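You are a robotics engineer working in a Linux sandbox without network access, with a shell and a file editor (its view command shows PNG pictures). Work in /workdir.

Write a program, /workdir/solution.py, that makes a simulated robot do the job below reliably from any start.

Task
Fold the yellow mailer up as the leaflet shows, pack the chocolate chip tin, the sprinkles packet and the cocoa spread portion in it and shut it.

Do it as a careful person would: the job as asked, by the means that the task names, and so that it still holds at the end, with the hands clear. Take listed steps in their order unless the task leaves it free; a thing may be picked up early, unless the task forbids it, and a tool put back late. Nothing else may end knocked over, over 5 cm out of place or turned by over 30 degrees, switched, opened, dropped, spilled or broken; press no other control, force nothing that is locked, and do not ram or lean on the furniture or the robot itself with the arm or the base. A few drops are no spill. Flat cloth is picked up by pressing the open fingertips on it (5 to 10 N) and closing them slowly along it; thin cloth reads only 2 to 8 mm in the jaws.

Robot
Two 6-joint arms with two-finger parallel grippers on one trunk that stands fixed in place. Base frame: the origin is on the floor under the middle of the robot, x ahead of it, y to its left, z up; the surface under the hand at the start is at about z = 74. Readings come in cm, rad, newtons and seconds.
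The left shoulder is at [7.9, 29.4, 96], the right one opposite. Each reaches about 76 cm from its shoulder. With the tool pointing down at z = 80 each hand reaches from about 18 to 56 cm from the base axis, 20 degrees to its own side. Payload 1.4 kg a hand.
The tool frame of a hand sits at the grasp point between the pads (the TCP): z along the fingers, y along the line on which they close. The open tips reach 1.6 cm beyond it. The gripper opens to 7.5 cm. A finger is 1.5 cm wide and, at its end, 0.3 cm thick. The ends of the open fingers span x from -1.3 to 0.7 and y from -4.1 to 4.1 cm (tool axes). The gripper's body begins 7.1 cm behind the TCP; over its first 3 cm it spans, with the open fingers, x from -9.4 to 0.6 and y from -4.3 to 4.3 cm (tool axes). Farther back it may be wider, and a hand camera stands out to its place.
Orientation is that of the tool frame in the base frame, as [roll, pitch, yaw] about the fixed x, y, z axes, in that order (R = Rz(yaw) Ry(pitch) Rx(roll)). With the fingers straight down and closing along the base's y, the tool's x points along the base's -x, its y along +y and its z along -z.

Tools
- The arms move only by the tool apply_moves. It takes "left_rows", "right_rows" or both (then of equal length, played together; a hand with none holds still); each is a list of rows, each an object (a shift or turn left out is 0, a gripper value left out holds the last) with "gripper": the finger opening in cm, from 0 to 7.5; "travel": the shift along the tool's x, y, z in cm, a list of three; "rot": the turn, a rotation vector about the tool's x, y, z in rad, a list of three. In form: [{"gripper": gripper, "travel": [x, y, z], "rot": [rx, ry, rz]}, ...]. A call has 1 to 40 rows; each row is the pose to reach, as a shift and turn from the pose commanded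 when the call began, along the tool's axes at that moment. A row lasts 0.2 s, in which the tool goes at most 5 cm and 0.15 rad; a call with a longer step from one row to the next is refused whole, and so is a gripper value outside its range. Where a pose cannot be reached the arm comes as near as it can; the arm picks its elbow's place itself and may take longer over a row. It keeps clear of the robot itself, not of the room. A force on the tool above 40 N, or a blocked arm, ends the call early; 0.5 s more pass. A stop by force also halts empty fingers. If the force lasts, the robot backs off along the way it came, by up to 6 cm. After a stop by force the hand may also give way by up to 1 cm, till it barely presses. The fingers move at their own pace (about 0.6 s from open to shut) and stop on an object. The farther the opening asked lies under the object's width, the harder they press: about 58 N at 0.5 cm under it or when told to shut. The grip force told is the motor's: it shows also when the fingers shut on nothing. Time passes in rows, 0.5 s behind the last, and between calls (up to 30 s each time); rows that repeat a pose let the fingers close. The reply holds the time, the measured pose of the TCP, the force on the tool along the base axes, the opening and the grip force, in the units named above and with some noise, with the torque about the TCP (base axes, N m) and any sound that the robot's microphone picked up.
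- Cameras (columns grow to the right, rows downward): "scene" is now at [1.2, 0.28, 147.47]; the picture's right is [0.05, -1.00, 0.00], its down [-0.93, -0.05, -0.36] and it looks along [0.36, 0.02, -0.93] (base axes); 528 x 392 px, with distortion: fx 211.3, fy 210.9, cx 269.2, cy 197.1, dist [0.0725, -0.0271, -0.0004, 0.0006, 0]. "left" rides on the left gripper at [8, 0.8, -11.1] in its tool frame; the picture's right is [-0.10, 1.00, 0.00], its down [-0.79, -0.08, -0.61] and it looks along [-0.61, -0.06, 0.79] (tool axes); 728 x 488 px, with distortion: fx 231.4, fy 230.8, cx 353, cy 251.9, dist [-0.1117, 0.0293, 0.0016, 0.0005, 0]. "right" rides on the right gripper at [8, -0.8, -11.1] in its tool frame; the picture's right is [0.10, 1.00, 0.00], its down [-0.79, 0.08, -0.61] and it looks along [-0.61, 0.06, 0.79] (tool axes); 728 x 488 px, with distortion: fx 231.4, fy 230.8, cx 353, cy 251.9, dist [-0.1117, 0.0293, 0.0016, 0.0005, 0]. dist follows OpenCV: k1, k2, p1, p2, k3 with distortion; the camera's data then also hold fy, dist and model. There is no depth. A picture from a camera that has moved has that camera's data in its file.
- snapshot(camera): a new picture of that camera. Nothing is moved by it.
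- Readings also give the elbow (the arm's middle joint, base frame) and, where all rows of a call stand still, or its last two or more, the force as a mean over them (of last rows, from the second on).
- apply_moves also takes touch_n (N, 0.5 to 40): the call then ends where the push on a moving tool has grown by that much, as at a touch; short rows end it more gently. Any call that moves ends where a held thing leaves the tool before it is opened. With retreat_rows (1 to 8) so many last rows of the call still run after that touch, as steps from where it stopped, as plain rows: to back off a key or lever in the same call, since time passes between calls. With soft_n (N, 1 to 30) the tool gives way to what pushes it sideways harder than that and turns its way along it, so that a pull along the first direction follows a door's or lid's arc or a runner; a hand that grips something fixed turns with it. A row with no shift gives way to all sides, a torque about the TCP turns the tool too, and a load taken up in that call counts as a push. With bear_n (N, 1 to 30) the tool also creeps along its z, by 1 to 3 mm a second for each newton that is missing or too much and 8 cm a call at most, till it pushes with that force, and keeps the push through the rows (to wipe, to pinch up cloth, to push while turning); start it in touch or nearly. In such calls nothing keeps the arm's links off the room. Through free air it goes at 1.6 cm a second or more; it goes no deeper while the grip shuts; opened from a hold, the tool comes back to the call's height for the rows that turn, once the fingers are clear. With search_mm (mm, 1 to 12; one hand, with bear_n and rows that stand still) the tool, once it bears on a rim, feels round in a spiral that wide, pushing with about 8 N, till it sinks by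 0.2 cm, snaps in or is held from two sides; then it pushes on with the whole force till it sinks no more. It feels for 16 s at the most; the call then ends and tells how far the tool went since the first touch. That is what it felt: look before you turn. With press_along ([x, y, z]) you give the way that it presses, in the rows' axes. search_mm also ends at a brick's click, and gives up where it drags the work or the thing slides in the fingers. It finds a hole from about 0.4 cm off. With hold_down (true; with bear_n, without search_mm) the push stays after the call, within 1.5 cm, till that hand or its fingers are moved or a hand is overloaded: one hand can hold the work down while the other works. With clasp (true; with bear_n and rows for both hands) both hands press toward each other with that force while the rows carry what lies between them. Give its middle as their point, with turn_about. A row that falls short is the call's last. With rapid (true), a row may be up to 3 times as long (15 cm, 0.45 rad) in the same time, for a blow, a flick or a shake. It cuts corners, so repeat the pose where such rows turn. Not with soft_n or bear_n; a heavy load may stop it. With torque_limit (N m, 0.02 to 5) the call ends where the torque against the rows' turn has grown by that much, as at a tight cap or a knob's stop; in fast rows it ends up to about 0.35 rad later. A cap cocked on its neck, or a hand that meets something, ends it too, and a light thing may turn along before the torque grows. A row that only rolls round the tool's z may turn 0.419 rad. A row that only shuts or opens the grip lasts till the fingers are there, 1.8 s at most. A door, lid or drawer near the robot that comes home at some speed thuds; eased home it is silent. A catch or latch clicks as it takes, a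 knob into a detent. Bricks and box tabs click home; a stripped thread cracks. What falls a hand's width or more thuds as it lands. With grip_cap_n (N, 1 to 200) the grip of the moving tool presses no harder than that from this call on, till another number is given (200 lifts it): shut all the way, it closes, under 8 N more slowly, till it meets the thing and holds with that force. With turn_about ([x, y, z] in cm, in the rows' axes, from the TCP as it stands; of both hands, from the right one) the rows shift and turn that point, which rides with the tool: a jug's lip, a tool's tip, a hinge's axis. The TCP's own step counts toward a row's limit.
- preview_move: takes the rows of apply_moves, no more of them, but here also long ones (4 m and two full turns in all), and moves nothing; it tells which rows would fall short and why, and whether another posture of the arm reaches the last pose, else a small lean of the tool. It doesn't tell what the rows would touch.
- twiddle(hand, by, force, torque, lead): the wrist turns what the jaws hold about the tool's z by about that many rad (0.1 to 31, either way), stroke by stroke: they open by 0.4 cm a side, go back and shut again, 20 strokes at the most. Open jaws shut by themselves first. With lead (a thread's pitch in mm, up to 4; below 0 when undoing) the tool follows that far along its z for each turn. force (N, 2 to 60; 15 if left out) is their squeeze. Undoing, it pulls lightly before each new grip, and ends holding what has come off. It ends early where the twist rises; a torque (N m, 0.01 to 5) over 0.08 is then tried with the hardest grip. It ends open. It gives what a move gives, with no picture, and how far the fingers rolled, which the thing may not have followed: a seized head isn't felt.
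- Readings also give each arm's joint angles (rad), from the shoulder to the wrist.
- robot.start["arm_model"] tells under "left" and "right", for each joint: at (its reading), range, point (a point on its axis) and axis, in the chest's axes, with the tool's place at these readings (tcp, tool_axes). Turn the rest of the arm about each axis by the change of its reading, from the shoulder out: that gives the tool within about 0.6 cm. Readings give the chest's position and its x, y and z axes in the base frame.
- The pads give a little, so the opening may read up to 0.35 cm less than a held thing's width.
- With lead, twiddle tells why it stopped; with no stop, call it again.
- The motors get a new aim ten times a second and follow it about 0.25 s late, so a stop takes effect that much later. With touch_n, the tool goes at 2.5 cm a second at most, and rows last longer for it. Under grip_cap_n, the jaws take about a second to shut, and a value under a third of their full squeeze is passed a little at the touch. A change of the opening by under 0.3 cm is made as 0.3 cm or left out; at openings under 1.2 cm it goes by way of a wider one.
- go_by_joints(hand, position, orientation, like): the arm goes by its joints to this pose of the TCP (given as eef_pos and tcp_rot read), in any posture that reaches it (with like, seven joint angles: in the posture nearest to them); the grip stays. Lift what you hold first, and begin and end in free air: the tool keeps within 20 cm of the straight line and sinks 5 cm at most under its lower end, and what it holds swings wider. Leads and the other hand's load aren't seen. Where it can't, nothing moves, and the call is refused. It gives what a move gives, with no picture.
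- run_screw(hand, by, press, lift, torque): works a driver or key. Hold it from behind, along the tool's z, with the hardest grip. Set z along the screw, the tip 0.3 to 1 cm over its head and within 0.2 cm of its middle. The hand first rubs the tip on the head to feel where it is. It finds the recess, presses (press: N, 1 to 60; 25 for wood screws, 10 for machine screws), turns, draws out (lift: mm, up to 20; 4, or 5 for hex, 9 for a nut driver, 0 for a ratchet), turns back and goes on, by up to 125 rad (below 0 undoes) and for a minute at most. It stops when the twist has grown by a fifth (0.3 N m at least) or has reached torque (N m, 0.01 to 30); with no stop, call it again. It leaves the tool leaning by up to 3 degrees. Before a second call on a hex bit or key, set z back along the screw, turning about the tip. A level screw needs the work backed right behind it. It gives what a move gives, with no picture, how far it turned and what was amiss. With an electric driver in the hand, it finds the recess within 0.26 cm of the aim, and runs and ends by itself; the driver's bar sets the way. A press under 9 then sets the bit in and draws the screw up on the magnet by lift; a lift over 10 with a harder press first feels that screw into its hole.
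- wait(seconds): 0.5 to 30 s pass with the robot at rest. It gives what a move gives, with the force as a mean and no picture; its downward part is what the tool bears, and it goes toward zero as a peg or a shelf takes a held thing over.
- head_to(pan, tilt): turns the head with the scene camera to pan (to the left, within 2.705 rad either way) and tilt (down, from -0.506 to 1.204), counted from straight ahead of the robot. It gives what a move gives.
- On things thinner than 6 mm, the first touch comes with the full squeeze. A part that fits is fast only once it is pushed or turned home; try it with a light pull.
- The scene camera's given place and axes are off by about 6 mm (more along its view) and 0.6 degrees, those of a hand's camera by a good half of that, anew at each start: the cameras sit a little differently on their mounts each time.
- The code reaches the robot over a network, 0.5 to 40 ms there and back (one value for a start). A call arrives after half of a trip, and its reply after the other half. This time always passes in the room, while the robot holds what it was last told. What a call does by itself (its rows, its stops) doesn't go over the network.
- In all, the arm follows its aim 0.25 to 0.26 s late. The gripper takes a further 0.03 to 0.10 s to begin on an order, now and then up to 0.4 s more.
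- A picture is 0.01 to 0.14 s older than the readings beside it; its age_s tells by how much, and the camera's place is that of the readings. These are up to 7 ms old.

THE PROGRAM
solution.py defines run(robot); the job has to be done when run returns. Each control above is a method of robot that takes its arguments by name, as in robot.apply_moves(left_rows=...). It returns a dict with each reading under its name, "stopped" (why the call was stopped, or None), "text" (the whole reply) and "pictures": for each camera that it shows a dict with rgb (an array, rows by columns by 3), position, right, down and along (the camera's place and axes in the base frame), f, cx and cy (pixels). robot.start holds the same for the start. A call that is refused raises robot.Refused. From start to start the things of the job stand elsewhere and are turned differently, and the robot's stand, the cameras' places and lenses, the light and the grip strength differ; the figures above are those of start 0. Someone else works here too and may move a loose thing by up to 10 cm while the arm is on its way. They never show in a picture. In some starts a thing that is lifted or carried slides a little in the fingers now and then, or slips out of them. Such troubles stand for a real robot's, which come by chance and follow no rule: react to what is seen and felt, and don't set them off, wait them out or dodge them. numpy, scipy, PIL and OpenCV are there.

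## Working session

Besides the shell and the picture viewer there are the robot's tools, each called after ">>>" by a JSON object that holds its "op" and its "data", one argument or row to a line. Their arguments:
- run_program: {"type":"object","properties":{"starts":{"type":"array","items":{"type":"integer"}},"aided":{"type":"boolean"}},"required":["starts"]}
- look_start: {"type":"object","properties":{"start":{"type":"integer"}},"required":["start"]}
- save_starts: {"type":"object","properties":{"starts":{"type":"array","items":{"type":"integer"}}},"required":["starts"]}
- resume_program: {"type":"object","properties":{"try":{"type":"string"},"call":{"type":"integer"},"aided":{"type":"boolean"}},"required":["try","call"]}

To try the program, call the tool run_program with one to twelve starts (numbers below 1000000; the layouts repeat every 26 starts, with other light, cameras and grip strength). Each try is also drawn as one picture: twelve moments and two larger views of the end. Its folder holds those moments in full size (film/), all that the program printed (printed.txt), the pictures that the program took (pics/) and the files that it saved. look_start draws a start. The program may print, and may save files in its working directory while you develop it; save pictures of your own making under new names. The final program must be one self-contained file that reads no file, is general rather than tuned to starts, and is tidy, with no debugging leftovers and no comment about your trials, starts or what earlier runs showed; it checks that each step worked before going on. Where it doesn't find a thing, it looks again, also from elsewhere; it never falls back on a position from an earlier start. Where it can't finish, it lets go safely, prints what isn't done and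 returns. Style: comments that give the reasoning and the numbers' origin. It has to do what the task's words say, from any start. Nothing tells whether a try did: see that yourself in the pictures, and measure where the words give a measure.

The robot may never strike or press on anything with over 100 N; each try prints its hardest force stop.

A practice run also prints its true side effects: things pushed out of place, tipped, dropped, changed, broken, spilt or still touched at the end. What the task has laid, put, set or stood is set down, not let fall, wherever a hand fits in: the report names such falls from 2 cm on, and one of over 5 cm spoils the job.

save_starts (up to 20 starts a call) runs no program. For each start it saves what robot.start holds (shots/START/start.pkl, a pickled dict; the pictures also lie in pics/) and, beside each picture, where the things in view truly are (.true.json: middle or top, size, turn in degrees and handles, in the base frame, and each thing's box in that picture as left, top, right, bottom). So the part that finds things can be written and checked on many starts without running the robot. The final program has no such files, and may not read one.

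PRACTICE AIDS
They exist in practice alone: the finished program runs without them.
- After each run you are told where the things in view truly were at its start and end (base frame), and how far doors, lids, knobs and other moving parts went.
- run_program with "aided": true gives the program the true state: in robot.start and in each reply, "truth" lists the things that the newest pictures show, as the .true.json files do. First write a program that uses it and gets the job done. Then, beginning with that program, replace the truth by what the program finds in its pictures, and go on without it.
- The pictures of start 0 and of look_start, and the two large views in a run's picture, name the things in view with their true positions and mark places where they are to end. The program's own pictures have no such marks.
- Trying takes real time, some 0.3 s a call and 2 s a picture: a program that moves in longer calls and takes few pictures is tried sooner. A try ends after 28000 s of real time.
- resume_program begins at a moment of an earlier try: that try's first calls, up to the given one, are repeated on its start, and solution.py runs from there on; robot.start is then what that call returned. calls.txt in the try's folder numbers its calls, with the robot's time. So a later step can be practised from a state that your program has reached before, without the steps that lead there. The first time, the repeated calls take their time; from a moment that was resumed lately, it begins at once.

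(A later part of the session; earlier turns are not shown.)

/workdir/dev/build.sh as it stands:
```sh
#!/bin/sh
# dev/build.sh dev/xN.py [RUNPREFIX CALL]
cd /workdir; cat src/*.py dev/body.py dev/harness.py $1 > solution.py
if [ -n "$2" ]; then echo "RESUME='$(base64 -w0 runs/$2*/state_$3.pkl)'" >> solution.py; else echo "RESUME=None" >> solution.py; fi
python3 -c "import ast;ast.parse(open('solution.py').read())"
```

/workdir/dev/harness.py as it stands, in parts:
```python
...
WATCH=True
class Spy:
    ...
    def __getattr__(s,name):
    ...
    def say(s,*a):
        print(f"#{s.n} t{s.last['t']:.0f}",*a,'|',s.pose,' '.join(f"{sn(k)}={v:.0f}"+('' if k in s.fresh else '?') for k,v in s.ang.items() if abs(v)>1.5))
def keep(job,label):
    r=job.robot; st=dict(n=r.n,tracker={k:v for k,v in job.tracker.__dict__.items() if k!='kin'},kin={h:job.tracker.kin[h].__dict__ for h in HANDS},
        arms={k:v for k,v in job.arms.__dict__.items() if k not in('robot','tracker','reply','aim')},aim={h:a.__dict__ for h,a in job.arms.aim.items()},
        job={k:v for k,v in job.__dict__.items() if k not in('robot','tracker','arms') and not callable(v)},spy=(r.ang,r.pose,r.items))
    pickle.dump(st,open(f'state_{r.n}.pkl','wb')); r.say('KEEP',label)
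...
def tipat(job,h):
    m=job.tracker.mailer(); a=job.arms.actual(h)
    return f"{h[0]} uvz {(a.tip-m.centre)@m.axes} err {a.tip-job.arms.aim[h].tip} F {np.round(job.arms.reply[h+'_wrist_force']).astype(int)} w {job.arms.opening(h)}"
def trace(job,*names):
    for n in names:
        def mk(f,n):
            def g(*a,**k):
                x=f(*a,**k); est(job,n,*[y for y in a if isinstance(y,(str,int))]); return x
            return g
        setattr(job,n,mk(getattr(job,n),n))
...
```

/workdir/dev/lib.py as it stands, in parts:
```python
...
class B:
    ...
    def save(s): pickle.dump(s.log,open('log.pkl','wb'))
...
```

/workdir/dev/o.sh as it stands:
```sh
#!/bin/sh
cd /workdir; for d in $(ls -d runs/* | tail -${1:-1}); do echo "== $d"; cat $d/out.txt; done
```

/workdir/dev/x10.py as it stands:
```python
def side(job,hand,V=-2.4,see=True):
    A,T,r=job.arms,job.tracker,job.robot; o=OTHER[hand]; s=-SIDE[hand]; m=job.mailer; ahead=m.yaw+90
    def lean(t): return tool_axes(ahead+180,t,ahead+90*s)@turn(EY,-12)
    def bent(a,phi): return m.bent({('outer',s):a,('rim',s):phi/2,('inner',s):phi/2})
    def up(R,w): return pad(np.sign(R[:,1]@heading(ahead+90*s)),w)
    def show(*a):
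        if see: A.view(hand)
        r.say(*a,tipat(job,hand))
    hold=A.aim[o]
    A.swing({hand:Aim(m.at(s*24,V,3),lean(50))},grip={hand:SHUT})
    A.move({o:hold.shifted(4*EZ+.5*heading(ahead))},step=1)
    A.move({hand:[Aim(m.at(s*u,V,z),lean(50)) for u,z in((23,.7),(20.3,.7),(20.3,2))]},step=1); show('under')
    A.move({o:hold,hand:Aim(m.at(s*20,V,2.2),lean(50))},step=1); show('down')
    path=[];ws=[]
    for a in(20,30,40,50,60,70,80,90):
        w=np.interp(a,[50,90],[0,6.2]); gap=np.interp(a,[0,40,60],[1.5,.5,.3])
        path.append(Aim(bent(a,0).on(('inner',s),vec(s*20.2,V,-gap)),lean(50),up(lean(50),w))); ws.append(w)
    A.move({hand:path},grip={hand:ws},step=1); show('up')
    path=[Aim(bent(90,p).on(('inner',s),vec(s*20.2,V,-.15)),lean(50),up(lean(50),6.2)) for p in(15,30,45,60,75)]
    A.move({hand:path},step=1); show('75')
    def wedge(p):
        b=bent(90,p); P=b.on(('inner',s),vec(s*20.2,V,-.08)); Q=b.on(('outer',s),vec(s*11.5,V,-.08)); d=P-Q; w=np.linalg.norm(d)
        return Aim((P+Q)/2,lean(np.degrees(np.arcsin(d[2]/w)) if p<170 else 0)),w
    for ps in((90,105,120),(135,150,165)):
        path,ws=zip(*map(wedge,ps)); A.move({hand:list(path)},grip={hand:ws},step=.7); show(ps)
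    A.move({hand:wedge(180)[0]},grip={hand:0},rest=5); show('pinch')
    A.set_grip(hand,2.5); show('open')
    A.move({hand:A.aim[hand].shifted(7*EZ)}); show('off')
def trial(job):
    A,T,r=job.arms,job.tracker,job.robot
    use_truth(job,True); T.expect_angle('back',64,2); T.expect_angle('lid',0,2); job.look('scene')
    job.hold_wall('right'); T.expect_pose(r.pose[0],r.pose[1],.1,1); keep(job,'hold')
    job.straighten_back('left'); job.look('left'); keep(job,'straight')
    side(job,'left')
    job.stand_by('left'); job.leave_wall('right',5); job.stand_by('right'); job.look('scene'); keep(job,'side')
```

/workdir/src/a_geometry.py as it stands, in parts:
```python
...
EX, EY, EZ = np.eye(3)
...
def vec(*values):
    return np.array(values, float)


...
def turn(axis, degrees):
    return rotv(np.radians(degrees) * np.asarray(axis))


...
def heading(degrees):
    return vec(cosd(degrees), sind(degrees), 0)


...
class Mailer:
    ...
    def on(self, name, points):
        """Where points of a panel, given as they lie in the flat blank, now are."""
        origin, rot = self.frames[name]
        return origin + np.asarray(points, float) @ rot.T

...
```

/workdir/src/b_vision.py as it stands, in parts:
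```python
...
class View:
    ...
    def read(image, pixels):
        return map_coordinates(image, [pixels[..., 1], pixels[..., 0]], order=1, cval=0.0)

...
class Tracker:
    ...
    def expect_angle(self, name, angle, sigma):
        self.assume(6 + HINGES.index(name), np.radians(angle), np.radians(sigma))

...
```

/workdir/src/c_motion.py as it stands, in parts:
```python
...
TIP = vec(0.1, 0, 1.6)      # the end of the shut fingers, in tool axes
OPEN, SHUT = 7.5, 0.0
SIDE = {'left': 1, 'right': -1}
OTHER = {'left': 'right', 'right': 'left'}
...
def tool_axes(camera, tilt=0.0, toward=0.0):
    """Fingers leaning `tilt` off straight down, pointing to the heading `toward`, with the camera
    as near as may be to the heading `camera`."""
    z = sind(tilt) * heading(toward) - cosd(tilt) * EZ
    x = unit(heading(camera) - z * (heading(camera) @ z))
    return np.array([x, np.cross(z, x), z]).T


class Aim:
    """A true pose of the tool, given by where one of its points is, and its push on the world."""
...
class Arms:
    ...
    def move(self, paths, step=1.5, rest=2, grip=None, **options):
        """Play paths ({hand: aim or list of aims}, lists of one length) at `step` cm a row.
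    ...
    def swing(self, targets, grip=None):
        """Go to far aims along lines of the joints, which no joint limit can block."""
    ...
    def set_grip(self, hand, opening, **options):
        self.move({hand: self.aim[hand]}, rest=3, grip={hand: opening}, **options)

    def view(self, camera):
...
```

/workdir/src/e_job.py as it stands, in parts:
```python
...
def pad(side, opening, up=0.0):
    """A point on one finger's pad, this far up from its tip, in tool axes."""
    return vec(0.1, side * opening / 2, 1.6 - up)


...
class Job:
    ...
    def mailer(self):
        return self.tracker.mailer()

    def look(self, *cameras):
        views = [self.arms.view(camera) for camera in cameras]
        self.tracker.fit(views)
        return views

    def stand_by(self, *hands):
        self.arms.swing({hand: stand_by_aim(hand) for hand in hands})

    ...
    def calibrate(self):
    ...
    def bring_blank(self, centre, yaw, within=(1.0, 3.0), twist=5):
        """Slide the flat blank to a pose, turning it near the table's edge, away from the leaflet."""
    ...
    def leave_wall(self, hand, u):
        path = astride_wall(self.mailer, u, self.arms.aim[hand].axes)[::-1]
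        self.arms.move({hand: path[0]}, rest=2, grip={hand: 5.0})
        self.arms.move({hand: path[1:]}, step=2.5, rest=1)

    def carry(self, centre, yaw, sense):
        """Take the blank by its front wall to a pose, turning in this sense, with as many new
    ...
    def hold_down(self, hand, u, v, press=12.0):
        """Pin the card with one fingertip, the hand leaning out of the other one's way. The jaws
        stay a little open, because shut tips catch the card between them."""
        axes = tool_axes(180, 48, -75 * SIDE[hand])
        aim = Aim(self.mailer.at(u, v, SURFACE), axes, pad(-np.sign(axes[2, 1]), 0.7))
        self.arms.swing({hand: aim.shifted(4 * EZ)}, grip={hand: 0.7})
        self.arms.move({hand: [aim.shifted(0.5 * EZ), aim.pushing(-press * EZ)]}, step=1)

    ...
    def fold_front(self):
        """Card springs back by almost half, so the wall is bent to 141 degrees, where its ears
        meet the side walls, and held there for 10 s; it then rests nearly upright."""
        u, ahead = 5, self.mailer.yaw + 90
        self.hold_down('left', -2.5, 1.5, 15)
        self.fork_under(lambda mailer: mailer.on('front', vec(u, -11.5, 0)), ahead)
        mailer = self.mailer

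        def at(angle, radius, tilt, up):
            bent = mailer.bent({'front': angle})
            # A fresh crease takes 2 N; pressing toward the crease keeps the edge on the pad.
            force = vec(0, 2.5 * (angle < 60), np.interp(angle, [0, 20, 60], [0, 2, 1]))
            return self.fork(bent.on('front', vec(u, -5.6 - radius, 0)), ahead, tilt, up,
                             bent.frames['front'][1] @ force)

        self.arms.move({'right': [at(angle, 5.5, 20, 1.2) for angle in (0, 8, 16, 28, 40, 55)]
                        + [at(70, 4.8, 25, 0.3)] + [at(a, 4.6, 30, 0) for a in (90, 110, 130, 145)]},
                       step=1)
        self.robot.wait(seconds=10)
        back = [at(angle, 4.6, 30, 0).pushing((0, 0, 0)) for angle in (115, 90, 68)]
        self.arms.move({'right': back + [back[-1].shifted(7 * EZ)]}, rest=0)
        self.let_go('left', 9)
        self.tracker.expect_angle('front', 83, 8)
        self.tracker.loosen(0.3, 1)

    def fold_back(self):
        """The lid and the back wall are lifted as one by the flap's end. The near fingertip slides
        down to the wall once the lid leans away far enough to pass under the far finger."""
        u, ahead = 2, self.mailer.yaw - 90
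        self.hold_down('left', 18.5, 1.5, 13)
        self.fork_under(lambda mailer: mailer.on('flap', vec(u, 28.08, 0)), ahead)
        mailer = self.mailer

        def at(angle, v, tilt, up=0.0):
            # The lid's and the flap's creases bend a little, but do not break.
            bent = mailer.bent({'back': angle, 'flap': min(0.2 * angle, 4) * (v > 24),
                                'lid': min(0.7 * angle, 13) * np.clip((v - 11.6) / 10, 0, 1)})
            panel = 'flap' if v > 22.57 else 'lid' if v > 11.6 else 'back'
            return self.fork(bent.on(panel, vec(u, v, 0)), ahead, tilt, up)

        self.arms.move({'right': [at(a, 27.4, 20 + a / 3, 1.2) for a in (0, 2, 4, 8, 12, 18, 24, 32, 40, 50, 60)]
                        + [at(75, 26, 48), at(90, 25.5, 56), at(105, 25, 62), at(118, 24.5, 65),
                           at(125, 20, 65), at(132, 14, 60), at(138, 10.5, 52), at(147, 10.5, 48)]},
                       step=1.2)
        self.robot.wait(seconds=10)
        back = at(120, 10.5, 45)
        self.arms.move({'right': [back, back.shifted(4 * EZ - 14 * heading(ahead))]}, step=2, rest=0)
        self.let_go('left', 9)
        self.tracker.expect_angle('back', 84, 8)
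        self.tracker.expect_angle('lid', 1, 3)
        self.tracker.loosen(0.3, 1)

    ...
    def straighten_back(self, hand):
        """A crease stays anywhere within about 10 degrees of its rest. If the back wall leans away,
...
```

```bash
cd /workdir && sh dev/o.sh
```

```text
== runs/036_start4
#153 t354 KEEP hold | ([41.8, 0.2, 74.2], -90.0, 1) fe+=84 fe-=82 front=90 be+=77 back=65 be-=77
#157 t366 KEEP straight | ([41.4, 0.3, 74.2], -89.0, 1) fe+=84 fe-=82? front=90 be+=77 back=79 be-=77 w-=12
   moved 159 ['_run_code', 'side', 'move'] ([41.9, 0.5, 76.3], -89.0, 23)
#161 t374 under l uvz [-20.44  -2.71   1.78] err [-0.31  0.14 -0.21] F [ 0  1 -2] w 0.0 | ([41.7, 0.4, 76.3], -89.0, 23) fe+=84 fe-=82 front=69 o-=4 t-=2 be+=77 back=70 be-=77 w-=12?
#163 t376 down l uvz [-20.    -2.53   2.04] err [-0.13 -0.   -0.16] F [ 1  1 -1] w 0.0 | ([42.1, 0.2, 74.4], -90.0, 2) fe+=84 fe-=82 front=89 o-=11 t-=6 i-=5 be+=77 back=70 be-=77 w-=12?
#165 t381 up l uvz [-11.98  -2.59   8.04] err [-0.2   0.11 -0.21] F [-1  1  1] w 6.18 | ([42.0, 0.1, 74.3], -90.0, 1) fe+=84 fe-=89 front=90 o-=81 t-=7 i-=7 be+=77 back=70? be-=86 w-=12
#167 t384 75 l uvz [-7.33 -2.55  5.4 ] err [-0.16  0.02  0.17] F [0 1 2] w 6.18 | ([42.1, -0.1, 74.2], -90.0, 1) fe+=84 fe-=90 front=90 o-=90 t-=50 i-=14 be+=77 back=70? be-=97 w-=12
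#169 t386 (90, 105, 120) l uvz [-6.97 -2.11  3.97] err [ 0.3  -0.62  0.88] F [-1  1  1] w 4.66 | ([42.1, -0.2, 74.2], -90.0, 1) fe+=84 fe-=90 front=90 o-=90 t-=32 i-=77 be+=77 back=70 be-=93 w-=12?
#171 t388 (135, 150, 165) l uvz [-7.65 -2.21  3.95] err [ 0.21 -1.16  1.93] F [-2  3  9] w 2.16 | ([42.1, -0.3, 74.2], -91.0, 0) fe+=84 fe-=98 front=90 o-=91 t-=23 i-=114 be+=77 back=70? be-=90 w-=12
#173 t391 pinch l uvz [-8.47 -2.14  3.81] err [ 0.28 -0.87  1.91] F [-1  1 10] w 0.59 | ([42.1, -0.3, 74.2], -90.0, 0) fe+=84 fe-=90 front=90 o-=90 t-=47 i-=129 be+=77 back=70? be-=90 w-=12
#175 t392 open l uvz [-7.8  -1.99  3.85] err [ 0.44 -1.54  1.94] F [-2  1 12] w 2.68 | ([42.2, -0.1, 74.1], -91.0, 0) fe+=84 fe-=90 front=90 o-=90 t-=23 i-=111 be+=77 back=72 be-=90 w-=12?
   moved 176 ['_run_code', 'side', 'move'] ([41.9, 0.4, 74.3], -90.0, 1)
   ! 176 stopped in row 5 (left hand): the held thing left the tool; the commanded pose is now the measured one ['stopped in row 5 (left hand): the held thing left the tool; the commanded pose is now the measured one']
  File "solution.py", line 1269, in trial
    side(job,'left')
  File "solution.py", line 1263, in side
    A.move({hand:A.aim[hand].shifted(7*EZ)}); show('off')
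  File "solution.py", line 717, in move
    self.play(rows, jaws, options)
  File "solution.py", line 752, in play
    raise Failed(self.reply['stopped'] or 'an arm fell short of its path')
<run_path>.Failed: stopped in row 5 (left hand): the held thing left the tool; the commanded pose is now the measured one

#176 t394 end | ([41.9, 0.4, 74.3], -90.0, 1) fe+=84 fe-=88 front=91 o-=60 t-=22 i-=74 be+=77 back=72? be-=78 w-=12
```

```bash
cd /workdir && python3 - <<'E'
s=open('dev/x10.py').read()
s=s.replace("""    path=[];ws=[]
    for a in(20,30,40,50,60,70,80,90):
""","""    def arc(angles): return [Aim(bent(a,0).on(('inner',s),vec(s*20.2,V,-np.interp(a,[0,40,60],[1.5,.5,.3]))),lean(50)) for a in angles]
    A.move({hand:arc((20,30,40,50,60,70,80,90,80,65,50,35,25))+[Aim(m.at(s*23,V,3),lean(50))]}); show('pre')
    T.expect_angle(('outer',s),r.ang['outer',s],3); T.expect_angle('back',r.ang['back'],3)
    job.straighten_back(hand); show('straight')
    A.swing({hand:Aim(m.at(s*23,V,3),lean(50))},grip={hand:SHUT}); keep(job,'ready')
    roll(job,hand,V,see)
def roll(job,hand,V=-2.4,see=True):
    A,T,r=job.arms,job.tracker,job.robot; o=OTHER[hand]; s=-SIDE[hand]; m=job.mailer; ahead=m.yaw+90
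    def lean(t): return tool_axes(ahead+180,t,ahead+90*s)@turn(EY,-12)
    def bent(a,phi): return m.bent({('outer',s):a,('rim',s):phi/2,('inner',s):phi/2})
    def up(R,w): return pad(np.sign(R[:,1]@heading(ahead+90*s)),w)
    def show(*a):
        if see: A.view(hand)
        r.say(*a,tipat(job,hand))
    path=[];ws=[]
    for a in(20,30,40,50,60,70,80,90):
""").replace("    job.straighten_back('left'); job.look('left'); keep(job,'straight')\n","")
open('dev/x10.py','w').write(s)
E
sh dev/build.sh dev/x10.py 034 148
```

```text
(no output)
```

>>> {"op": "resume_program", "data": {
  "try": "runs/034_start4",
  "call": 148,
  "aided": true
}}

```text
start 4: the program ran to its end; ended at 403 s after 31 calls; force stops 0; side effects: tb box front is still touched; tb box left inner is still touched; picture: runs/037_start4/film.png
truly, at the start (base frame, cm): yellow mailer middle [42.9, 2.3, 74.1], turned -93.0 degrees; chocolate chip tin middle [49.0, -20.5, 75.1], turned -142.0 degrees; yellow mailer inside top [43.3, 2.3, 74.2], turned -93.0 degrees; sprinkles packet middle [42.1, -30.5, 75.0], turned 30.0 degrees; cocoa spread portion middle [40.4, 35.2, 74.9], turned -142.0 degrees; yellow mailer right front ear middle [33.8, -9.0, 74.1], turned to -0.0 degrees (shut 90.0, open 0.0); yellow mailer right wall top middle [42.0, -13.5, 74.1], turned to 0.0 degrees (shut 90.0, open 0.0); yellow mailer right outer wall middle [42.2, -10.2, 74.1], turned to -0.0 degrees (shut 90.0, open 0.0); yellow mailer right inner wall middle [41.8, -16.6, 74.1], turned to 0.0 degrees (shut 90.0, open 0.0); yellow mailer left front ear middle [35.1, 14.6, 74.1], turned to -0.0 degrees (shut 90.0, open 0.0); yellow mailer front wall middle [34.3, 2.8, 74.1],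 turned to 0.0 degrees (shut 90.0, open 0.0); yellow mailer left outer wall middle [43.6, 14.9, 74.1], turned to -0.0 degrees (shut 90.0, open 0.0); yellow mailer left wall top middle [43.8, 18.2, 74.1], turned to 0.0 degrees (shut 90.0, open 0.0); yellow mailer left inner wall middle [44.0, 21.3, 74.1], turned to 0.0 degrees (shut 90.0, open 0.0); yellow mailer right back ear middle [50.7, -9.9, 74.1], turned to 0.0 degrees (shut 90.0, open 0.0); yellow mailer back wall middle [51.5, 1.9, 74.1], turned to -0.0 degrees (shut 90.0, open 0.0)
truly, at the end (base frame, cm): yellow mailer middle [41.8, 0.5, 74.3], turned -90.0 degrees; chocolate chip tin middle [44.9, -25.1, 75.1], turned -92.0 degrees; yellow mailer inside top [42.2, 0.5, 74.4], turned -90.0 degrees; sprinkles packet middle [34.2, -29.9, 75.0], turned 27.0 degrees; cocoa spread portion middle [40.4, 35.2, 74.9], turned -142.0 degrees; yellow mailer left inner wall middle [41.8, 9.9, 81.2], turned to 72.9 degrees (shut 90.0, open 0.0); yellow mailer right front ear middle [38.7, -9.2, 77.0], turned to 84.3 degrees (shut 90.0, open 0.0); yellow mailer front wall middle [36.2, 0.4, 77.4], turned to 90.4 degrees (shut 90.0, open 0.0); yellow mailer left wall top middle [41.8, 12.8, 80.1], turned to 27.1 degrees (shut 90.0, open 0.0); yellow mailer left front ear middle [38.7, 9.8, 77.4], turned to 88.3 degrees (shut 90.0, open 0.0); yellow mailer left outer wall middle [41.8, 11.4, 77.2], turned to 61.7 degrees (shut 90.0, open 0.0); yellow mailer left back ear middle [45.8, 10.1, 77.9], turned to 80.4 degrees (shut 90.0, open 0.0); yellow mailer right outer wall middle [41.8, -12.1, 74.1], turned to 1.2 degrees (shut 90.0, open 0.0); yellow mailer right back ear middle [45.8, -9.5, 77.5], turned to 77.2 degrees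 (shut 90.0, open 0.0); yellow mailer left lid wing middle [49.9, 11.2, 85.9], turned to 12.6 degrees (shut 90.0, open 0.0); yellow mailer right wall top middle [41.8, -15.4, 74.1], turned to 0.2 degrees (shut 90.0, open 0.0)
truly, parts that move: yellow mailer right front ear turns from 90 (shut) to 0 (open) degrees: -0 at the start, -0 to 84.4 on the way, 84.3 at the end; yellow mailer right wall top turns from 90 (shut) to 0 (open) degrees: 0 at the start, -0.2 to 0.2 on the way, 0.2 at the end; yellow mailer right outer wall turns from 90 (shut) to 0 (open) degrees: -0 at the start, -0 to 1.2 on the way, 1.2 at the end; yellow mailer right inner wall turns from 90 (shut) to 0 (open) degrees: 0 at the start, 0 to 0.2 on the way, 0.2 at the end; yellow mailer left front ear turns from 90 (shut) to 0 (open) degrees: -0 at the start, -0 to 90 on the way, 88.3 at the end; yellow mailer front wall turns from 90 (shut) to 0 (open) degrees: 0 at the start, 0 to 90.4 on the way, 90.4 at the end; yellow mailer left outer wall turns from 90 (shut) to 0 (open) degrees: -0 at the start, -0 to 90.4 on the way, 61.7 at the end; yellow mailer left wall top turns from 90 (shut) to 0 (open) degrees: 0 at the start, 0 to 54.3 on the way, 27.1 at the end
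```

```bash
cd /workdir && sh dev/o.sh
```

```text
== runs/037_start4
#153 t354 KEEP hold | ([41.8, 0.1, 74.1], -90.0, 0) fe+=84 fe-=82 front=90 be+=77 back=65 be-=77
#157 t362 under l uvz [-20.33  -2.84   1.81] err [-0.44  0.03 -0.19] F [ 1  1 -1] w 0.0 | ([41.7, 0.1, 76.2], -89.0, 22) fe+=84 fe-=82 front=69 o-=4 t-=2 be+=77 back=65 be-=77
#159 t364 down l uvz [-20.06  -2.34   2.21] err [0.06 0.06 0.01] F [ 1  1 -2] w 0.0 | ([42.1, 0.0, 74.4], -91.0, 2) fe+=84 fe-=82 front=88 o-=11 t-=6 i-=6 be+=77 back=65 be-=77
#161 t370 pre l uvz [-23.02  -2.41   2.95] err [-0.01  0.02 -0.05] F [-2 -1  1] w 0.0 | ([42.1, 0.0, 74.4], -91.0, 2) fe+=84 fe-=84 front=88 o-=35 be+=77 back=65 be-=77?
#165 t382 straight l uvz [-17.56   7.09  12.66] err [-0.15  0.07 -0.14] F [-3 -1  1] w 7.5 | ([41.7, 0.0, 74.3], -90.0, 1) fe+=84 fe-=82? front=90 o-=3? be+=77 back=78 be-=76 w-=13
#166 t386 KEEP ready | ([41.7, 0.0, 74.3], -90.0, 1) fe+=84 fe-=82 front=90 o-=14 be+=77 back=78 be-=76? w-=13?
#168 t391 up l uvz [-11.93  -2.49   8.02] err [-0.09  0.07 -0.23] F [0 1 0] w 6.18 | ([41.8, 0.1, 74.3], -90.0, 2) fe+=84 fe-=89 front=89 o-=84 t-=5 i-=5 be+=77 back=78? be-=88 w-=13
#170 t394 75 l uvz [-7.38 -2.52  5.33] err [-0.12  0.07  0.1 ] F [0 0 2] w 6.18 | ([41.8, 0.1, 74.3], -90.0, 2) fe+=84 fe-=90 front=89 o-=90 t-=54 i-=14 be+=77 back=78? be-=97 w-=13
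#172 t396 (90, 105, 120) l uvz [-7.14 -2.08  3.84] err [ 0.32 -0.46  0.75] F [0 0 0] w 4.71 | ([41.9, -0.2, 74.3], -90.0, 1) fe+=84 fe-=90 front=90 o-=90 t-=40 i-=72 be+=77 back=73 be-=93 w-=13?
#174 t398 (135, 150, 165) l uvz [-7.96 -2.19  3.28] err [ 0.21 -0.85  1.26] F [-2  2  8] w 1.94 | ([42.0, -0.4, 74.2], -91.0, 1) fe+=84 fe-=90 front=90 o-=90 t-=33 i-=117 be+=77 back=73? be-=90 w-=13
#176 t400 pinch l uvz [-8.56 -2.15  3.13] err [ 0.25 -0.79  1.22] F [-3  1  6] w 0.62 | ([42.0, -0.4, 74.2], -91.0, 1) fe+=84 fe-=90 front=90 o-=90 t-=48 i-=128 be+=77 back=73? be-=90 w-=13
#178 t402 open l uvz [-8.02 -2.01  3.27] err [ 0.39 -1.33  1.37] F [-2  1  7] w 2.57 | ([42.1, -0.1, 74.2], -90.0, 1) fe+=84 fe-=90 front=90 o-=90 t-=32 i-=111 be+=77 back=75 be-=89 w-=13?
   moved 179 ['side', 'roll', 'move'] ([41.8, 0.5, 74.3], -90.0, 1)
   ! 179 stopped in row 5 (left hand): the held thing left the tool; the commanded pose is now the measured one ['stopped in row 5 (left hand): the held thing left the tool; the commanded pose is now the measured one']
  File "solution.py", line 1254, in side
    roll(job,hand,V,see)
  File "solution.py", line 1277, in roll
    A.move({hand:A.aim[hand].shifted(7*EZ)}); show('off')
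  File "solution.py", line 717, in move
    self.play(rows, jaws, options)
  File "solution.py", line 752, in play
    raise Failed(self.reply['stopped'] or 'an arm fell short of its path')
<run_path>.Failed: stopped in row 5 (left hand): the held thing left the tool; the commanded pose is now the measured one

#179 t403 end | ([41.8, 0.5, 74.3], -90.0, 1) fe+=84 fe-=88 front=90 o-=62 t-=27 i-=73 be+=77 back=75? be-=80 w-=13
```

```bash
cd /workdir && ls runs/037_start4/pics/*.png | tr '\n' ' ' && python3 - <<'E'
from PIL import Image
import glob
fs=sorted(glob.glob('runs/037_start4/pics/*left.png'))[-6:]
W=Image.new('RGB',(1500,860))
for i,f in enumerate(fs):
    im=Image.open(f).rotate(180).crop((250,150,500,365)).resize((500,430),Image.LANCZOS); W.paste(im,((i%3)*500,(i//3)*430))
W.save('v/a.png')
E
```

```text
runs/037_start4/pics/186_scene.png runs/037_start4/pics/187_scene.png runs/037_start4/pics/189_right.png runs/037_start4/pics/195_left.png runs/037_start4/pics/197_left.png runs/037_start4/pics/200_left.png runs/037_start4/pics/204_left.png runs/037_start4/pics/208_left.png runs/037_start4/pics/210_left.png runs/037_start4/pics/212_left.png runs/037_start4/pics/214_left.png runs/037_start4/pics/216_left.png runs/037_start4/pics/218_left.png 
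```

View /workdir/v/a.png

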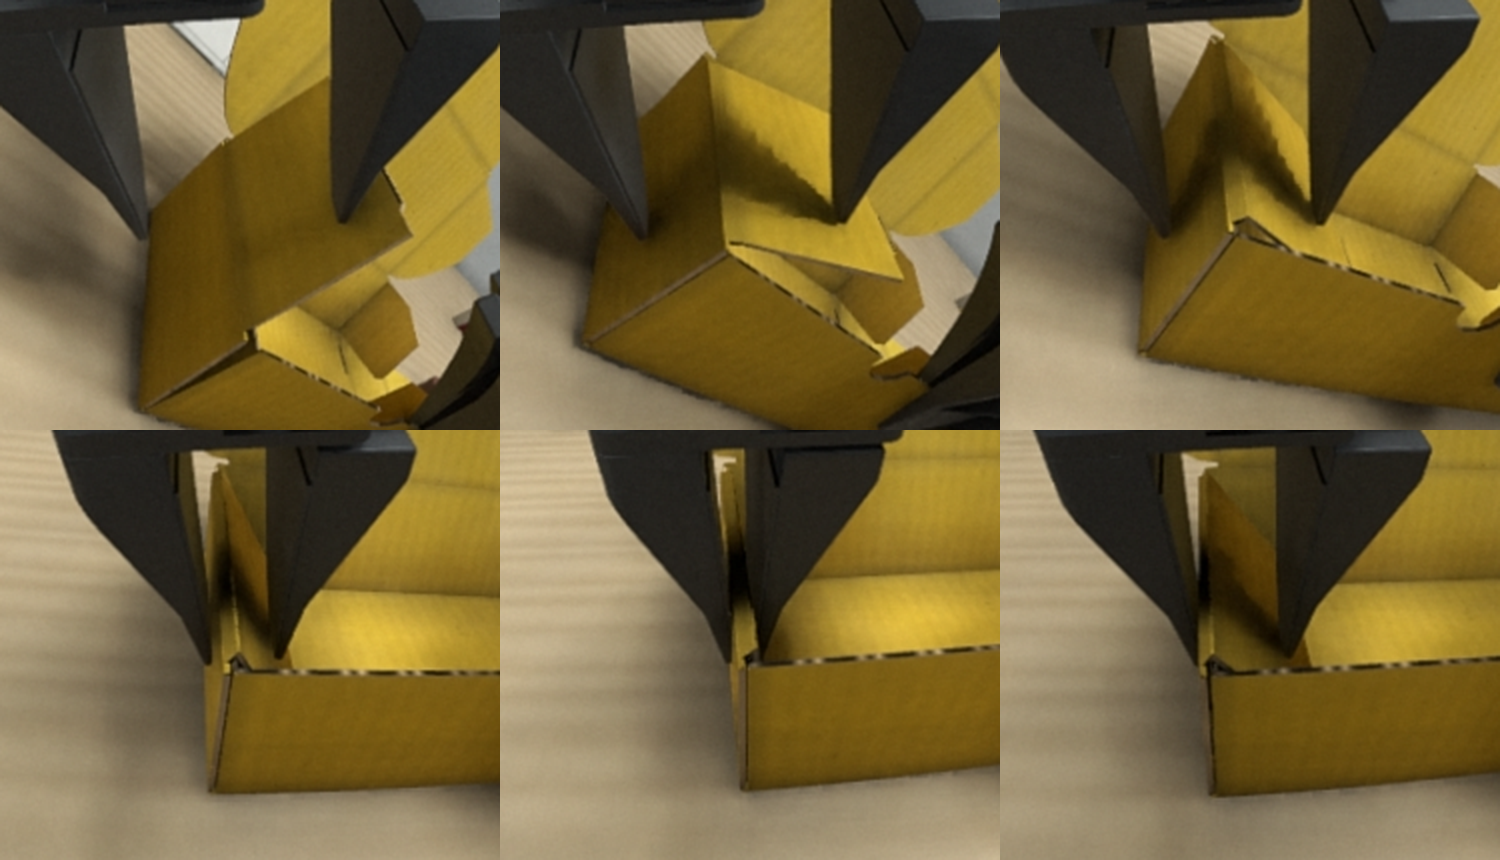

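```bash
cd /workdir && cat > dev/x11.py <<'E'
def draw_lid(job,hand,angle=99):
    self=job; s, mailer = -SIDE[hand], self.mailer
    ahead = mailer.yaw + 90
    axes = tool_axes(ahead + 100 * s, 55, ahead + 70 * s)
    far = pad(np.sign(axes[:, 1] @ heading(ahead)), OPEN)
    def at(angle, u, point=TIP):
        return Aim(mailer.bent({'back': angle}).on(('wing', s), vec(s * u, 18.5, 0)), axes, point)
    now = mailer.angles['back']
    self.arms.swing({hand: at(now, 17.5)}, grip={hand: OPEN})
    self.arms.move({hand: [at(now, 12), at(now, 11.5, far), at(angle, 11.5, far)]}, rest=2)
    return [at(82, 12), at(82, 17.5)]
def trial(job):
    hand='left'; V=-2.4
    A,T,r=job.arms,job.tracker,job.robot; o=OTHER[hand]; s=-SIDE[hand]; m=job.mailer; ahead=m.yaw+90
    def lean(t): return tool_axes(ahead+180,t,ahead+90*s)@turn(EY,-12)
    def bent(a,phi): return m.bent({('outer',s):a,('rim',s):min(phi*.8,90),('inner',s):phi-min(phi*.8,90)})
    def up(R,w): return pad(np.sign(R[:,1]@heading(ahead+90*s)),w)
    def show(*a): A.view(hand); r.say(*a,tipat(job,hand))
    path=[];ws=[]
    for a in(20,30,40,50,60,70,80,90):
        w=np.interp(a,[50,90],[0,6.2]); gap=np.interp(a,[0,40,60],[1.5,.5,.3])
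        path.append(Aim(bent(a,0).on(('inner',s),vec(s*20.2,V,-gap)),lean(50),up(lean(50),w))); ws.append(w)
    def over(p): return Aim(bent(90,p).on(('inner',s),vec(s*20.2,V,-.15)),lean(50),up(lean(50),6.2))
    A.move({hand:path},grip={hand:ws},step=1)
    A.move({hand:[over(p) for p in(15,30,45,60)]},step=1); show('60')
    job.leave_wall(o,5); show('free')
    out=draw_lid(job,o); show('lid'); keep(job,'lid')
    A.move({hand:over(75)},step=1); show('75')
    def wedge(p):
        b=bent(90,p); P=b.on(('inner',s),vec(s*20.2,V,-.08)); Q=b.on(('outer',s),vec(s*11.5,V,-.08)); d=P-Q; w=np.linalg.norm(d)
        return Aim((P+Q)/2,lean(np.degrees(np.arcsin(d[2]/w)) if p<170 else 0)),w
    for ps in((90,),(105,),(120,),(135,150,165)):
        path,ws=zip(*map(wedge,ps)); A.move({hand:list(path)},grip={hand:ws},step=.7); show(ps)
    A.move({hand:wedge(180)[0]},grip={hand:0},rest=5); show('pinch'); keep(job,'pinch')
    A.set_grip(hand,2.5); show('open')
E
sh dev/build.sh dev/x11.py 037 166
```

```text
(no output)
```

>>> {"op": "resume_program", "data": {
  "try": "runs/037_start4",
  "call": 166,
  "aided": true
}}

```text
start 4: the program ran to its end; ended at 422 s after 24 calls; force stops 0; side effects: tb box left inner is still touched; picture: runs/038_start4/film.png
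truly, at the start (base frame, cm): yellow mailer middle [42.9, 2.3, 74.1], turned -93.0 degrees; chocolate chip tin middle [49.0, -20.5, 75.1], turned -142.0 degrees; yellow mailer inside top [43.3, 2.3, 74.2], turned -93.0 degrees; sprinkles packet middle [42.1, -30.5, 75.0], turned 30.0 degrees; cocoa spread portion middle [40.4, 35.2, 74.9], turned -142.0 degrees; yellow mailer right front ear middle [33.8, -9.0, 74.1], turned to -0.0 degrees (shut 90.0, open 0.0); yellow mailer right wall top middle [42.0, -13.5, 74.1], turned to 0.0 degrees (shut 90.0, open 0.0); yellow mailer right outer wall middle [42.2, -10.2, 74.1], turned to -0.0 degrees (shut 90.0, open 0.0); yellow mailer right inner wall middle [41.8, -16.6, 74.1], turned to 0.0 degrees (shut 90.0, open 0.0); yellow mailer left front ear middle [35.1, 14.6, 74.1], turned to -0.0 degrees (shut 90.0, open 0.0); yellow mailer front wall middle [34.3, 2.8, 74.1], turned to 0.0 degrees (shut 90.0, open 0.0); yellow mailer left outer wall middle [43.6, 14.9, 74.1], turned to -0.0 degrees (shut 90.0, open 0.0); yellow mailer left wall top middle [43.8, 18.2, 74.1], turned to 0.0 degrees (shut 90.0, open 0.0); yellow mailer left inner wall middle [44.0, 21.3, 74.1], turned to 0.0 degrees (shut 90.0, open 0.0); yellow mailer right back ear middle [50.7, -9.9, 74.1], turned to 0.0 degrees (shut 90.0, open 0.0); yellow mailer back wall middle [51.5, 1.9, 74.1], turned to -0.0 degrees (shut 90.0, open 0.0)
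truly, at the end (base frame, cm): yellow mailer middle [42.5, -7.5, 74.1], turned -80.0 degrees; chocolate chip tin middle [46.6, -31.4, 75.1], turned -143.0 degrees; yellow mailer inside top [42.9, -7.4, 74.2], turned -80.0 degrees; sprinkles packet middle [34.2, -29.9, 75.0], turned 27.0 degrees; cocoa spread portion middle [40.4, 35.2, 74.9], turned -142.0 degrees; yellow mailer left wall top middle [40.2, 4.7, 79.7], turned to 21.3 degrees (shut 90.0, open 0.0); yellow mailer left outer wall middle [40.5, 3.3, 76.8], turned to 62.4 degrees (shut 90.0, open 0.0); yellow mailer left inner wall middle [40.2, 4.9, 82.8], turned to 2.6 degrees (shut 90.0, open 0.0); yellow mailer left front ear middle [37.1, 1.3, 77.3], turned to 83.1 degrees (shut 90.0, open 0.0); yellow mailer left back ear middle [44.8, 2.9, 77.6], turned to 79.0 degrees (shut 90.0, open 0.0); yellow mailer right front ear middle [40.6, -17.6, 77.3], turned to 84.2 degrees (shut 90.0, open 0.0); yellow mailer right back ear middle [48.4, -16.5, 77.5], turned to 77.1 degrees (shut 90.0, open 0.0); yellow mailer front wall middle [36.5, -8.6, 77.0], turned to 80.3 degrees (shut 90.0, open 0.0); yellow mailer lid middle [51.5, -5.9, 85.0], turned to 0.6 degrees (shut 90.0, open 0.0); yellow mailer right lid wing middle [53.5, -16.7, 85.2], turned to 0.4 degrees (shut 90.0, open 0.0); yellow mailer back wall middle [48.9, -6.3, 77.0], turned to 71.9 degrees (shut 90.0, open 0.0)
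truly, parts that move: yellow mailer right front ear turns from 90 (shut) to 0 (open) degrees: -0 at the start, -0 to 84.4 on the way, 84.2 at the end; yellow mailer right wall top turns from 90 (shut) to 0 (open) degrees: 0 at the start, -0.2 to 0 on the way, -0.2 at the end; yellow mailer right outer wall turns from 90 (shut) to 0 (open) degrees: -0 at the start, -0 to 0.6 on the way, 0.2 at the end; yellow mailer right inner wall turns from 90 (shut) to 0 (open) degrees: 0 at the start, 0 to 0.2 on the way, 0.2 at the end; yellow mailer left front ear turns from 90 (shut) to 0 (open) degrees: -0 at the start, -0 to 90 on the way, 83.1 at the end; yellow mailer front wall turns from 90 (shut) to 0 (open) degrees: 0 at the start, 0 to 90.3 on the way, 80.3 at the end; yellow mailer left outer wall turns from 90 (shut) to 0 (open) degrees: -0 at the start, -0 to 90.4 on the way, 62.4 at the end; yellow mailer left wall top turns from 90 (shut) to 0 (open) degrees: 0 at the start, 0 to 42.6 on the way, 21.3 at the end
```

```bash
cd /workdir && sh dev/o.sh
```

```text
== runs/038_start4
#169 t393 60 l uvz [-7.89 -2.57  6.07] err [-0.17  0.18 -0.09] F [0 2 2] w 6.18 | ([41.8, 0.1, 74.3], -90.0, 2) fe+=84 fe-=90 front=89 o-=90 t-=43 i-=14 be+=77 back=78? be-=95 w-=13
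   moved 170 ['_run_code', 'leave_wall', 'move'] ([42.2, -6.2, 74.1], -80.0, 0)
#172 t396 free l uvz [-7.86 -2.59  6.07] err [-0.19  0.15 -0.09] F [0 2 2] w 6.18 | ([42.2, -6.2, 74.1], -80.0, 0) fe+=84 fe-=84 front=82 o-=63 t-=21 i-=2 be+=77 back=73 be-=80 w-=13
#176 t410 lid l uvz [-7.86 -2.59  6.07] err [-0.19  0.15 -0.09] F [1 2 0] w 6.18 | ([42.2, -6.3, 74.1], -80.0, 0) fe+=84 fe-=84 front=82 o-=63 t-=21 i-=2 be+=77 back=73? be-=80 w-=13
#176 t410 KEEP lid | ([42.2, -6.3, 74.1], -80.0, 0) fe+=84 fe-=84 front=82 o-=63 t-=21 i-=2 be+=77 back=73? be-=80 w-=13
#178 t412 75 l uvz [-7.29 -2.69  4.85] err [-0.29  0.09 -0.25] F [0 0 2] w 6.18 | ([42.2, -6.5, 74.1], -80.0, 0) fe+=84 fe-=84 front=81 o-=64 t-=21 i-=2 be+=77 back=73? be-=80 w-=13
#180 t413 (90,) l uvz [-7.33 -2.64  4.08] err [-0.24  0.01 -0.01] F [ 0  1 -2] w 6.18 | ([42.3, -6.8, 74.1], -79.0, 0) fe+=84 fe-=84 front=81 o-=64 t-=20 i-=2 be+=77 back=73? be-=80 w-=13
   moved 181 ['_run_module_as_main', '_run_code', 'move'] ([42.5, -7.5, 74.1], -80.0, 0)
#182 t415 (105,) l uvz [-7.38 -2.43  3.6 ] err [-0.03  0.01  0.1 ] F [ 0  0 -1] w 5.59 | ([42.5, -7.5, 74.1], -80.0, 0) fe+=84 fe-=82 front=81 o-=56 t-=19 be+=77 back=73? be-=77 w-=13
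#184 t416 (120,) l uvz [-7.49 -2.35  3.26] err [ 0.05 -0.08  0.28] F [0 1 0] w 4.69 | ([42.5, -7.5, 74.1], -80.0, 0) fe+=84 fe-=82 front=81 o-=58 t-=19 be+=77 back=73? be-=77 w-=13
#186 t418 (135, 150, 165) l uvz [-8.92 -2.46  1.91] err [-0.06  0.11 -0.07] F [-1  1  0] w 1.67 | ([42.5, -7.5, 74.1], -80.0, 0) fe+=84 fe-=83 front=81 o-=60 t-=20 i-=2 be+=77 back=72 be-=78 w-=13?
#188 t420 pinch l uvz [-9.38 -2.53  1.81] err [-0.13  0.04 -0.09] F [-1  2  1] w 0.0 | ([42.5, -7.5, 74.1], -80.0, 0) fe+=84 fe-=82 front=81 o-=59 t-=20 i-=2 be+=77 back=72 be-=78 w-=13?
#188 t420 KEEP pinch | ([42.5, -7.5, 74.1], -80.0, 0) fe+=84 fe-=82 front=81 o-=59 t-=20 i-=2 be+=77 back=72 be-=78 w-=13?
#190 t422 open l uvz [-9.39 -2.53  1.81] err [-0.13  0.04 -0.09] F [-1  2  0] w 2.51 | ([42.5, -7.5, 74.1], -80.0, 0) fe+=84 fe-=83 front=80 o-=62 t-=21 i-=3 be+=77 back=72 be-=79 w-=13?
#190 t422 end | ([42.5, -7.5, 74.1], -80.0, 0) fe+=84 fe-=83 front=80 o-=62 t-=21 i-=3 be+=77 back=72 be-=79 w-=13?
```

```bash
cd /workdir && python3 - <<'E'
s=open('dev/x11.py').read()
s=s.replace("""for p in(15,30,45,60)]},step=1); show('60')
    job.leave_wall(o,5); show('free')
    out=draw_lid(job,o); show('lid'); keep(job,'lid')
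    A.move({hand:over(75)},step=1); show('75')
""","""for p in(15,30,45,60,75)]},step=1); show('75')
""")
s=s.replace("""    for ps in((90,),(105,),(120,),(135,150,165)):
""","""    a,w=wedge(100); A.move({hand:a},grip={hand:w},step=.7); show(100)
    job.leave_wall(o,5); show('free')
    out=draw_lid(job,o); A.view(o); show('lid'); keep(job,'lid')
    for ps in((110,),(120,),(135,),(150,),(165,)):
""")
open('dev/x11.py','w').write(s)
E
sh dev/build.sh dev/x11.py 037 166
```

```text
(no output)
```

>>> {"op": "resume_program", "data": {
  "try": "runs/037_start4",
  "call": 166,
  "aided": true
}}

```text
start 4: the program ran to its end; ended at 423 s after 27 calls; force stops 0; side effects: tb box right dust is still touched; tb box left inner is still touched; tb box flap is still touched; picture: runs/039_start4/film.png
truly, at the start (base frame, cm): yellow mailer middle [42.9, 2.3, 74.1], turned -93.0 degrees; chocolate chip tin middle [49.0, -20.5, 75.1], turned -142.0 degrees; yellow mailer inside top [43.3, 2.3, 74.2], turned -93.0 degrees; sprinkles packet middle [42.1, -30.5, 75.0], turned 30.0 degrees; cocoa spread portion middle [40.4, 35.2, 74.9], turned -142.0 degrees; yellow mailer right front ear middle [33.8, -9.0, 74.1], turned to -0.0 degrees (shut 90.0, open 0.0); yellow mailer right wall top middle [42.0, -13.5, 74.1], turned to 0.0 degrees (shut 90.0, open 0.0); yellow mailer right outer wall middle [42.2, -10.2, 74.1], turned to -0.0 degrees (shut 90.0, open 0.0); yellow mailer right inner wall middle [41.8, -16.6, 74.1], turned to 0.0 degrees (shut 90.0, open 0.0); yellow mailer left front ear middle [35.1, 14.6, 74.1], turned to -0.0 degrees (shut 90.0, open 0.0); yellow mailer front wall middle [34.3, 2.8, 74.1], turned to 0.0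 degrees (shut 90.0, open 0.0); yellow mailer left outer wall middle [43.6, 14.9, 74.1], turned to -0.0 degrees (shut 90.0, open 0.0); yellow mailer left wall top middle [43.8, 18.2, 74.1], turned to 0.0 degrees (shut 90.0, open 0.0); yellow mailer left inner wall middle [44.0, 21.3, 74.1], turned to 0.0 degrees (shut 90.0, open 0.0); yellow mailer right back ear middle [50.7, -9.9, 74.1], turned to 0.0 degrees (shut 90.0, open 0.0); yellow mailer back wall middle [51.5, 1.9, 74.1], turned to -0.0 degrees (shut 90.0, open 0.0)
truly, at the end (base frame, cm): yellow mailer middle [39.9, -1.2, 74.2], turned -114.0 degrees; chocolate chip tin middle [44.9, -25.1, 75.1], turned -92.0 degrees; yellow mailer inside top [40.2, -1.4, 74.3], turned -114.0 degrees; sprinkles packet middle [34.2, -29.9, 75.0], turned 27.0 degrees; cocoa spread portion middle [40.4, 35.2, 74.9], turned -142.0 degrees; yellow mailer left front ear middle [40.5, 8.7, 77.3], turned to 89.3 degrees (shut 90.0, open 0.0); yellow mailer right lid wing middle [40.5, -13.6, 85.7], turned to -3.3 degrees (shut 90.0, open 0.0); yellow mailer left wall top middle [43.7, 7.4, 80.3], turned to 82.7 degrees (shut 90.0, open 0.0); yellow mailer left inner wall middle [43.2, 6.4, 77.5], turned to 80.8 degrees (shut 90.0, open 0.0); yellow mailer left outer wall middle [43.8, 7.5, 77.3], turned to 89.0 degrees (shut 90.0, open 0.0); yellow mailer left back ear middle [46.5, 6.0, 77.1], turned to 89.5 degrees (shut 90.0, open 0.0); yellow mailer right back ear middle [38.8, -11.6, 77.0], turned to 77.0 degrees (shut 90.0, open 0.0); yellow mailer front wall middle [34.4, 1.2, 77.1], turned to 83.7 degrees (shut 90.0, open 0.0); yellow mailer lid middle [44.8, -3.5, 85.7], turned to 2.1 degrees (shut 90.0, open 0.0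); yellow mailer left lid wing middle [48.9, 6.6, 85.9], turned to 10.1 degrees (shut 90.0, open 0.0); yellow mailer back wall middle [45.0, -3.5, 77.2], turned to 89.5 degrees (shut 90.0, open 0.0)
truly, parts that move: yellow mailer right front ear turns from 90 (shut) to 0 (open) degrees: -0 at the start, -0 to 84.4 on the way, 84 at the end; yellow mailer right wall top turns from 90 (shut) to 0 (open) degrees: 0 at the start, -0.2 to 0 on the way, -0.2 at the end; yellow mailer right outer wall turns from 90 (shut) to 0 (open) degrees: -0 at the start, -0 to 0.6 on the way, 0.1 at the end; yellow mailer right inner wall turns from 90 (shut) to 0 (open) degrees: 0 at the start, 0 to 0.2 on the way, 0.2 at the end; yellow mailer left front ear turns from 90 (shut) to 0 (open) degrees: -0 at the start, -0 to 90 on the way, 89.3 at the end; yellow mailer front wall turns from 90 (shut) to 0 (open) degrees: 0 at the start, 0 to 89.5 on the way, 83.7 at the end; yellow mailer left outer wall turns from 90 (shut) to 0 (open) degrees: -0 at the start, -0 to 90.4 on the way, 89 at the end; yellow mailer left wall top turns from 90 (shut) to 0 (open) degrees: 0 at the start, 0 to 87.3 on the way, 82.7 at the end
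```

```bash
cd /workdir && sh dev/o.sh
```

```text
== runs/039_start4
#169 t394 75 l uvz [-7.39 -2.59  5.1 ] err [-0.19  0.19  0.  ] F [0 2 2] w 6.2 | ([41.9, 0.0, 74.3], -90.0, 2) fe+=84 fe-=90? front=89 o-=90 t-=57 i-=14 be+=77 back=73 be-=98 w-=13
#171 t395 100 l uvz [-7.04 -2.36  4.32] err [ 0.04 -0.3   0.63] F [-1  1  0] w 5.81 | ([41.9, -0.1, 74.3], -90.0, 1) fe+=84 fe-=90? front=89 o-=90 t-=51 i-=43 be+=77 back=73 be-=97 w-=13
#174 t398 free l uvz [-7.07 -2.34  4.3 ] err [ 0.06 -0.27  0.61] F [0 1 0] w 5.81 | ([42.0, -0.1, 74.1], -90.0, 0) fe+=84 fe-=90 front=83 o-=90 t-=52 i-=40 be+=77 back=73 be-=96 w-=13
   moved 177 ['_run_code', 'draw_lid', 'move'] ([41.2, -0.3, 74.1], -97.0, 0)
#179 t413 lid l uvz [-7.1  -2.31  4.27] err [ 0.09 -0.24  0.58] F [-1  0  0] w 5.81 | ([41.2, -0.3, 74.1], -97.0, 0) fe+=84 fe-=90 front=82 o-=90 t-=53 i-=39 be+=77 back=73? be-=90 w-=10 w+=3
#179 t413 KEEP lid | ([41.2, -0.3, 74.1], -97.0, 0) fe+=84 fe-=90 front=82 o-=90 t-=53 i-=39 be+=77 back=73? be-=90 w-=10 w+=3
#181 t414 (110,) l uvz [-7.   -2.27  3.88] err [ 0.13 -0.42  0.56] F [-1  0 -1] w 5.3 | ([41.1, -0.6, 74.1], -98.0, 0) fe+=84 fe-=90 front=82 o-=90 t-=62 i-=41 be+=77 back=73? be-=90 w-=10 w+=2
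#183 t416 (120,) l uvz [-7.11 -2.24  3.73] err [ 0.16 -0.46  0.75] F [-2  1  1] w 4.62 | ([41.1, -0.6, 74.1], -98.0, 0) fe+=84 fe-=90 front=83 o-=90 t-=67 i-=44 be+=77 back=73? be-=90 w-=10 w+=2
#185 t417 (135,) l uvz [-7.39 -2.18  2.94] err [ 0.22 -0.5   0.4 ] F [-1  1  1] w 3.74 | ([41.0, -0.8, 74.1], -98.0, 0) fe+=84 fe-=90 front=83 o-=90 t-=80 i-=53 be+=77 back=73? be-=90 w-=10 w+=2
#187 t418 (150,) l uvz [-7.83 -2.23  2.5 ] err [ 0.17 -0.48  0.3 ] F [-1  1  2] w 2.73 | ([41.0, -0.6, 74.1], -98.0, 0) fe+=84 fe-=90 front=84 o-=90 t-=87 i-=61 be+=77 back=73? be-=90 w-=10 w+=2
   moved 188 ['_run_module_as_main', '_run_code', 'move'] ([41.4, -1.4, 74.4], -101.0, 2)
   ! 188 None ['the left forearm leant on something, up to 5 N']
#189 t420 (165,) l uvz [-7.4  -1.41  3.09] err [ 1.   -1.41  1.1 ] F [0 0 2] w 1.63 | ([41.4, -1.4, 74.4], -101.0, 2) fe+=84 fe-=89 front=84 o-=89 t-=87 i-=82 be+=77 back=73? be-=90 w-=10 lid=2
   ! 190 None ['the left forearm leant on something, up to 12 N']
#191 t422 pinch l uvz [-7.07 -1.37  3.57] err [ 1.03 -2.28  1.66] F [-3 -6  4] w 1.41 | ([41.5, -1.7, 74.7], -101.0, 4) fe+=84 fe-=89 front=84 o-=89 t-=87 i-=82 be+=77 back=73? be-=90 w-=10 lid=2 w+=2
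#191 t422 KEEP pinch | ([41.5, -1.7, 74.7], -101.0, 4) fe+=84 fe-=89 front=84 o-=89 t-=87 i-=82 be+=77 back=73? be-=90 w-=10 lid=2 w+=2
   moved 192 ['_run_code', 'set_grip', 'move'] ([39.9, -1.2, 74.2], -114.0, 0)
   ! 192 None ['the left forearm leant on something, up to 12 N']
#193 t423 open l uvz [-7.89 -1.05  2.96] err [ 1.35 -1.46  1.06] F [0 0 1] w 2.51 | ([39.9, -1.2, 74.2], -114.0, 0) fe+=84? fe-=89 front=84 o-=89 t-=83 i-=81 be+=77 back=90 be-=90 w-=10 lid=2 w+=-3
#193 t423 end | ([39.9, -1.2, 74.2], -114.0, 0) fe+=84? fe-=89 front=84 o-=89 t-=83 i-=81 be+=77 back=90 be-=90 w-=10 lid=2 w+=-3
```

```bash
cd /workdir
python3 - <<'E'
s=open('src/e_job.py').read()
s=s.replace("for a in (90, 110, 130, 145)]","for a in (90, 110, 130, 145, 156)]").replace("self.hold_down('left', -2.5, 1.5, 15)","self.hold_down('left', -2.5, 2.2, 15)")
s=s.replace("at(147, 10.5, 48)]","at(147, 10.5, 48), at(159, 10.5, 45)]")
open('src/e_job.py','w').write(s)
E
cat > dev/x7.py <<'E'
def trial(job):
    global WATCH; WATCH=False
    A,T,r=job.arms,job.tracker,job.robot
    trace(job,'carry','fold_front','fold_back','bring_blank')
    def wait(**k):
        x=r.__getattr__('wait')(**k); A.view('right'); A.view('scene'); r.say('held',tipat(job,'right')); return x
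    r.wait=wait
    job.calibrate(); job.bring_blank(vec(job.edge+9.3,0,0),-90); keep(job,'flat')
    job.fold_front(); job.stand_by('right'); job.look('left','scene')
    job.carry(vec(51,4,0),90,-1); keep(job,'O2')
    job.fold_back(); job.stand_by('right'); job.look('left','scene'); keep(job,'back')
    job.carry(vec(max(42,job.edge+5),0,0),-90,1); job.stand_by('left'); job.look('scene'); keep(job,'O1')
E
sh dev/build.sh dev/x7.py
```

```text
(no output)
```

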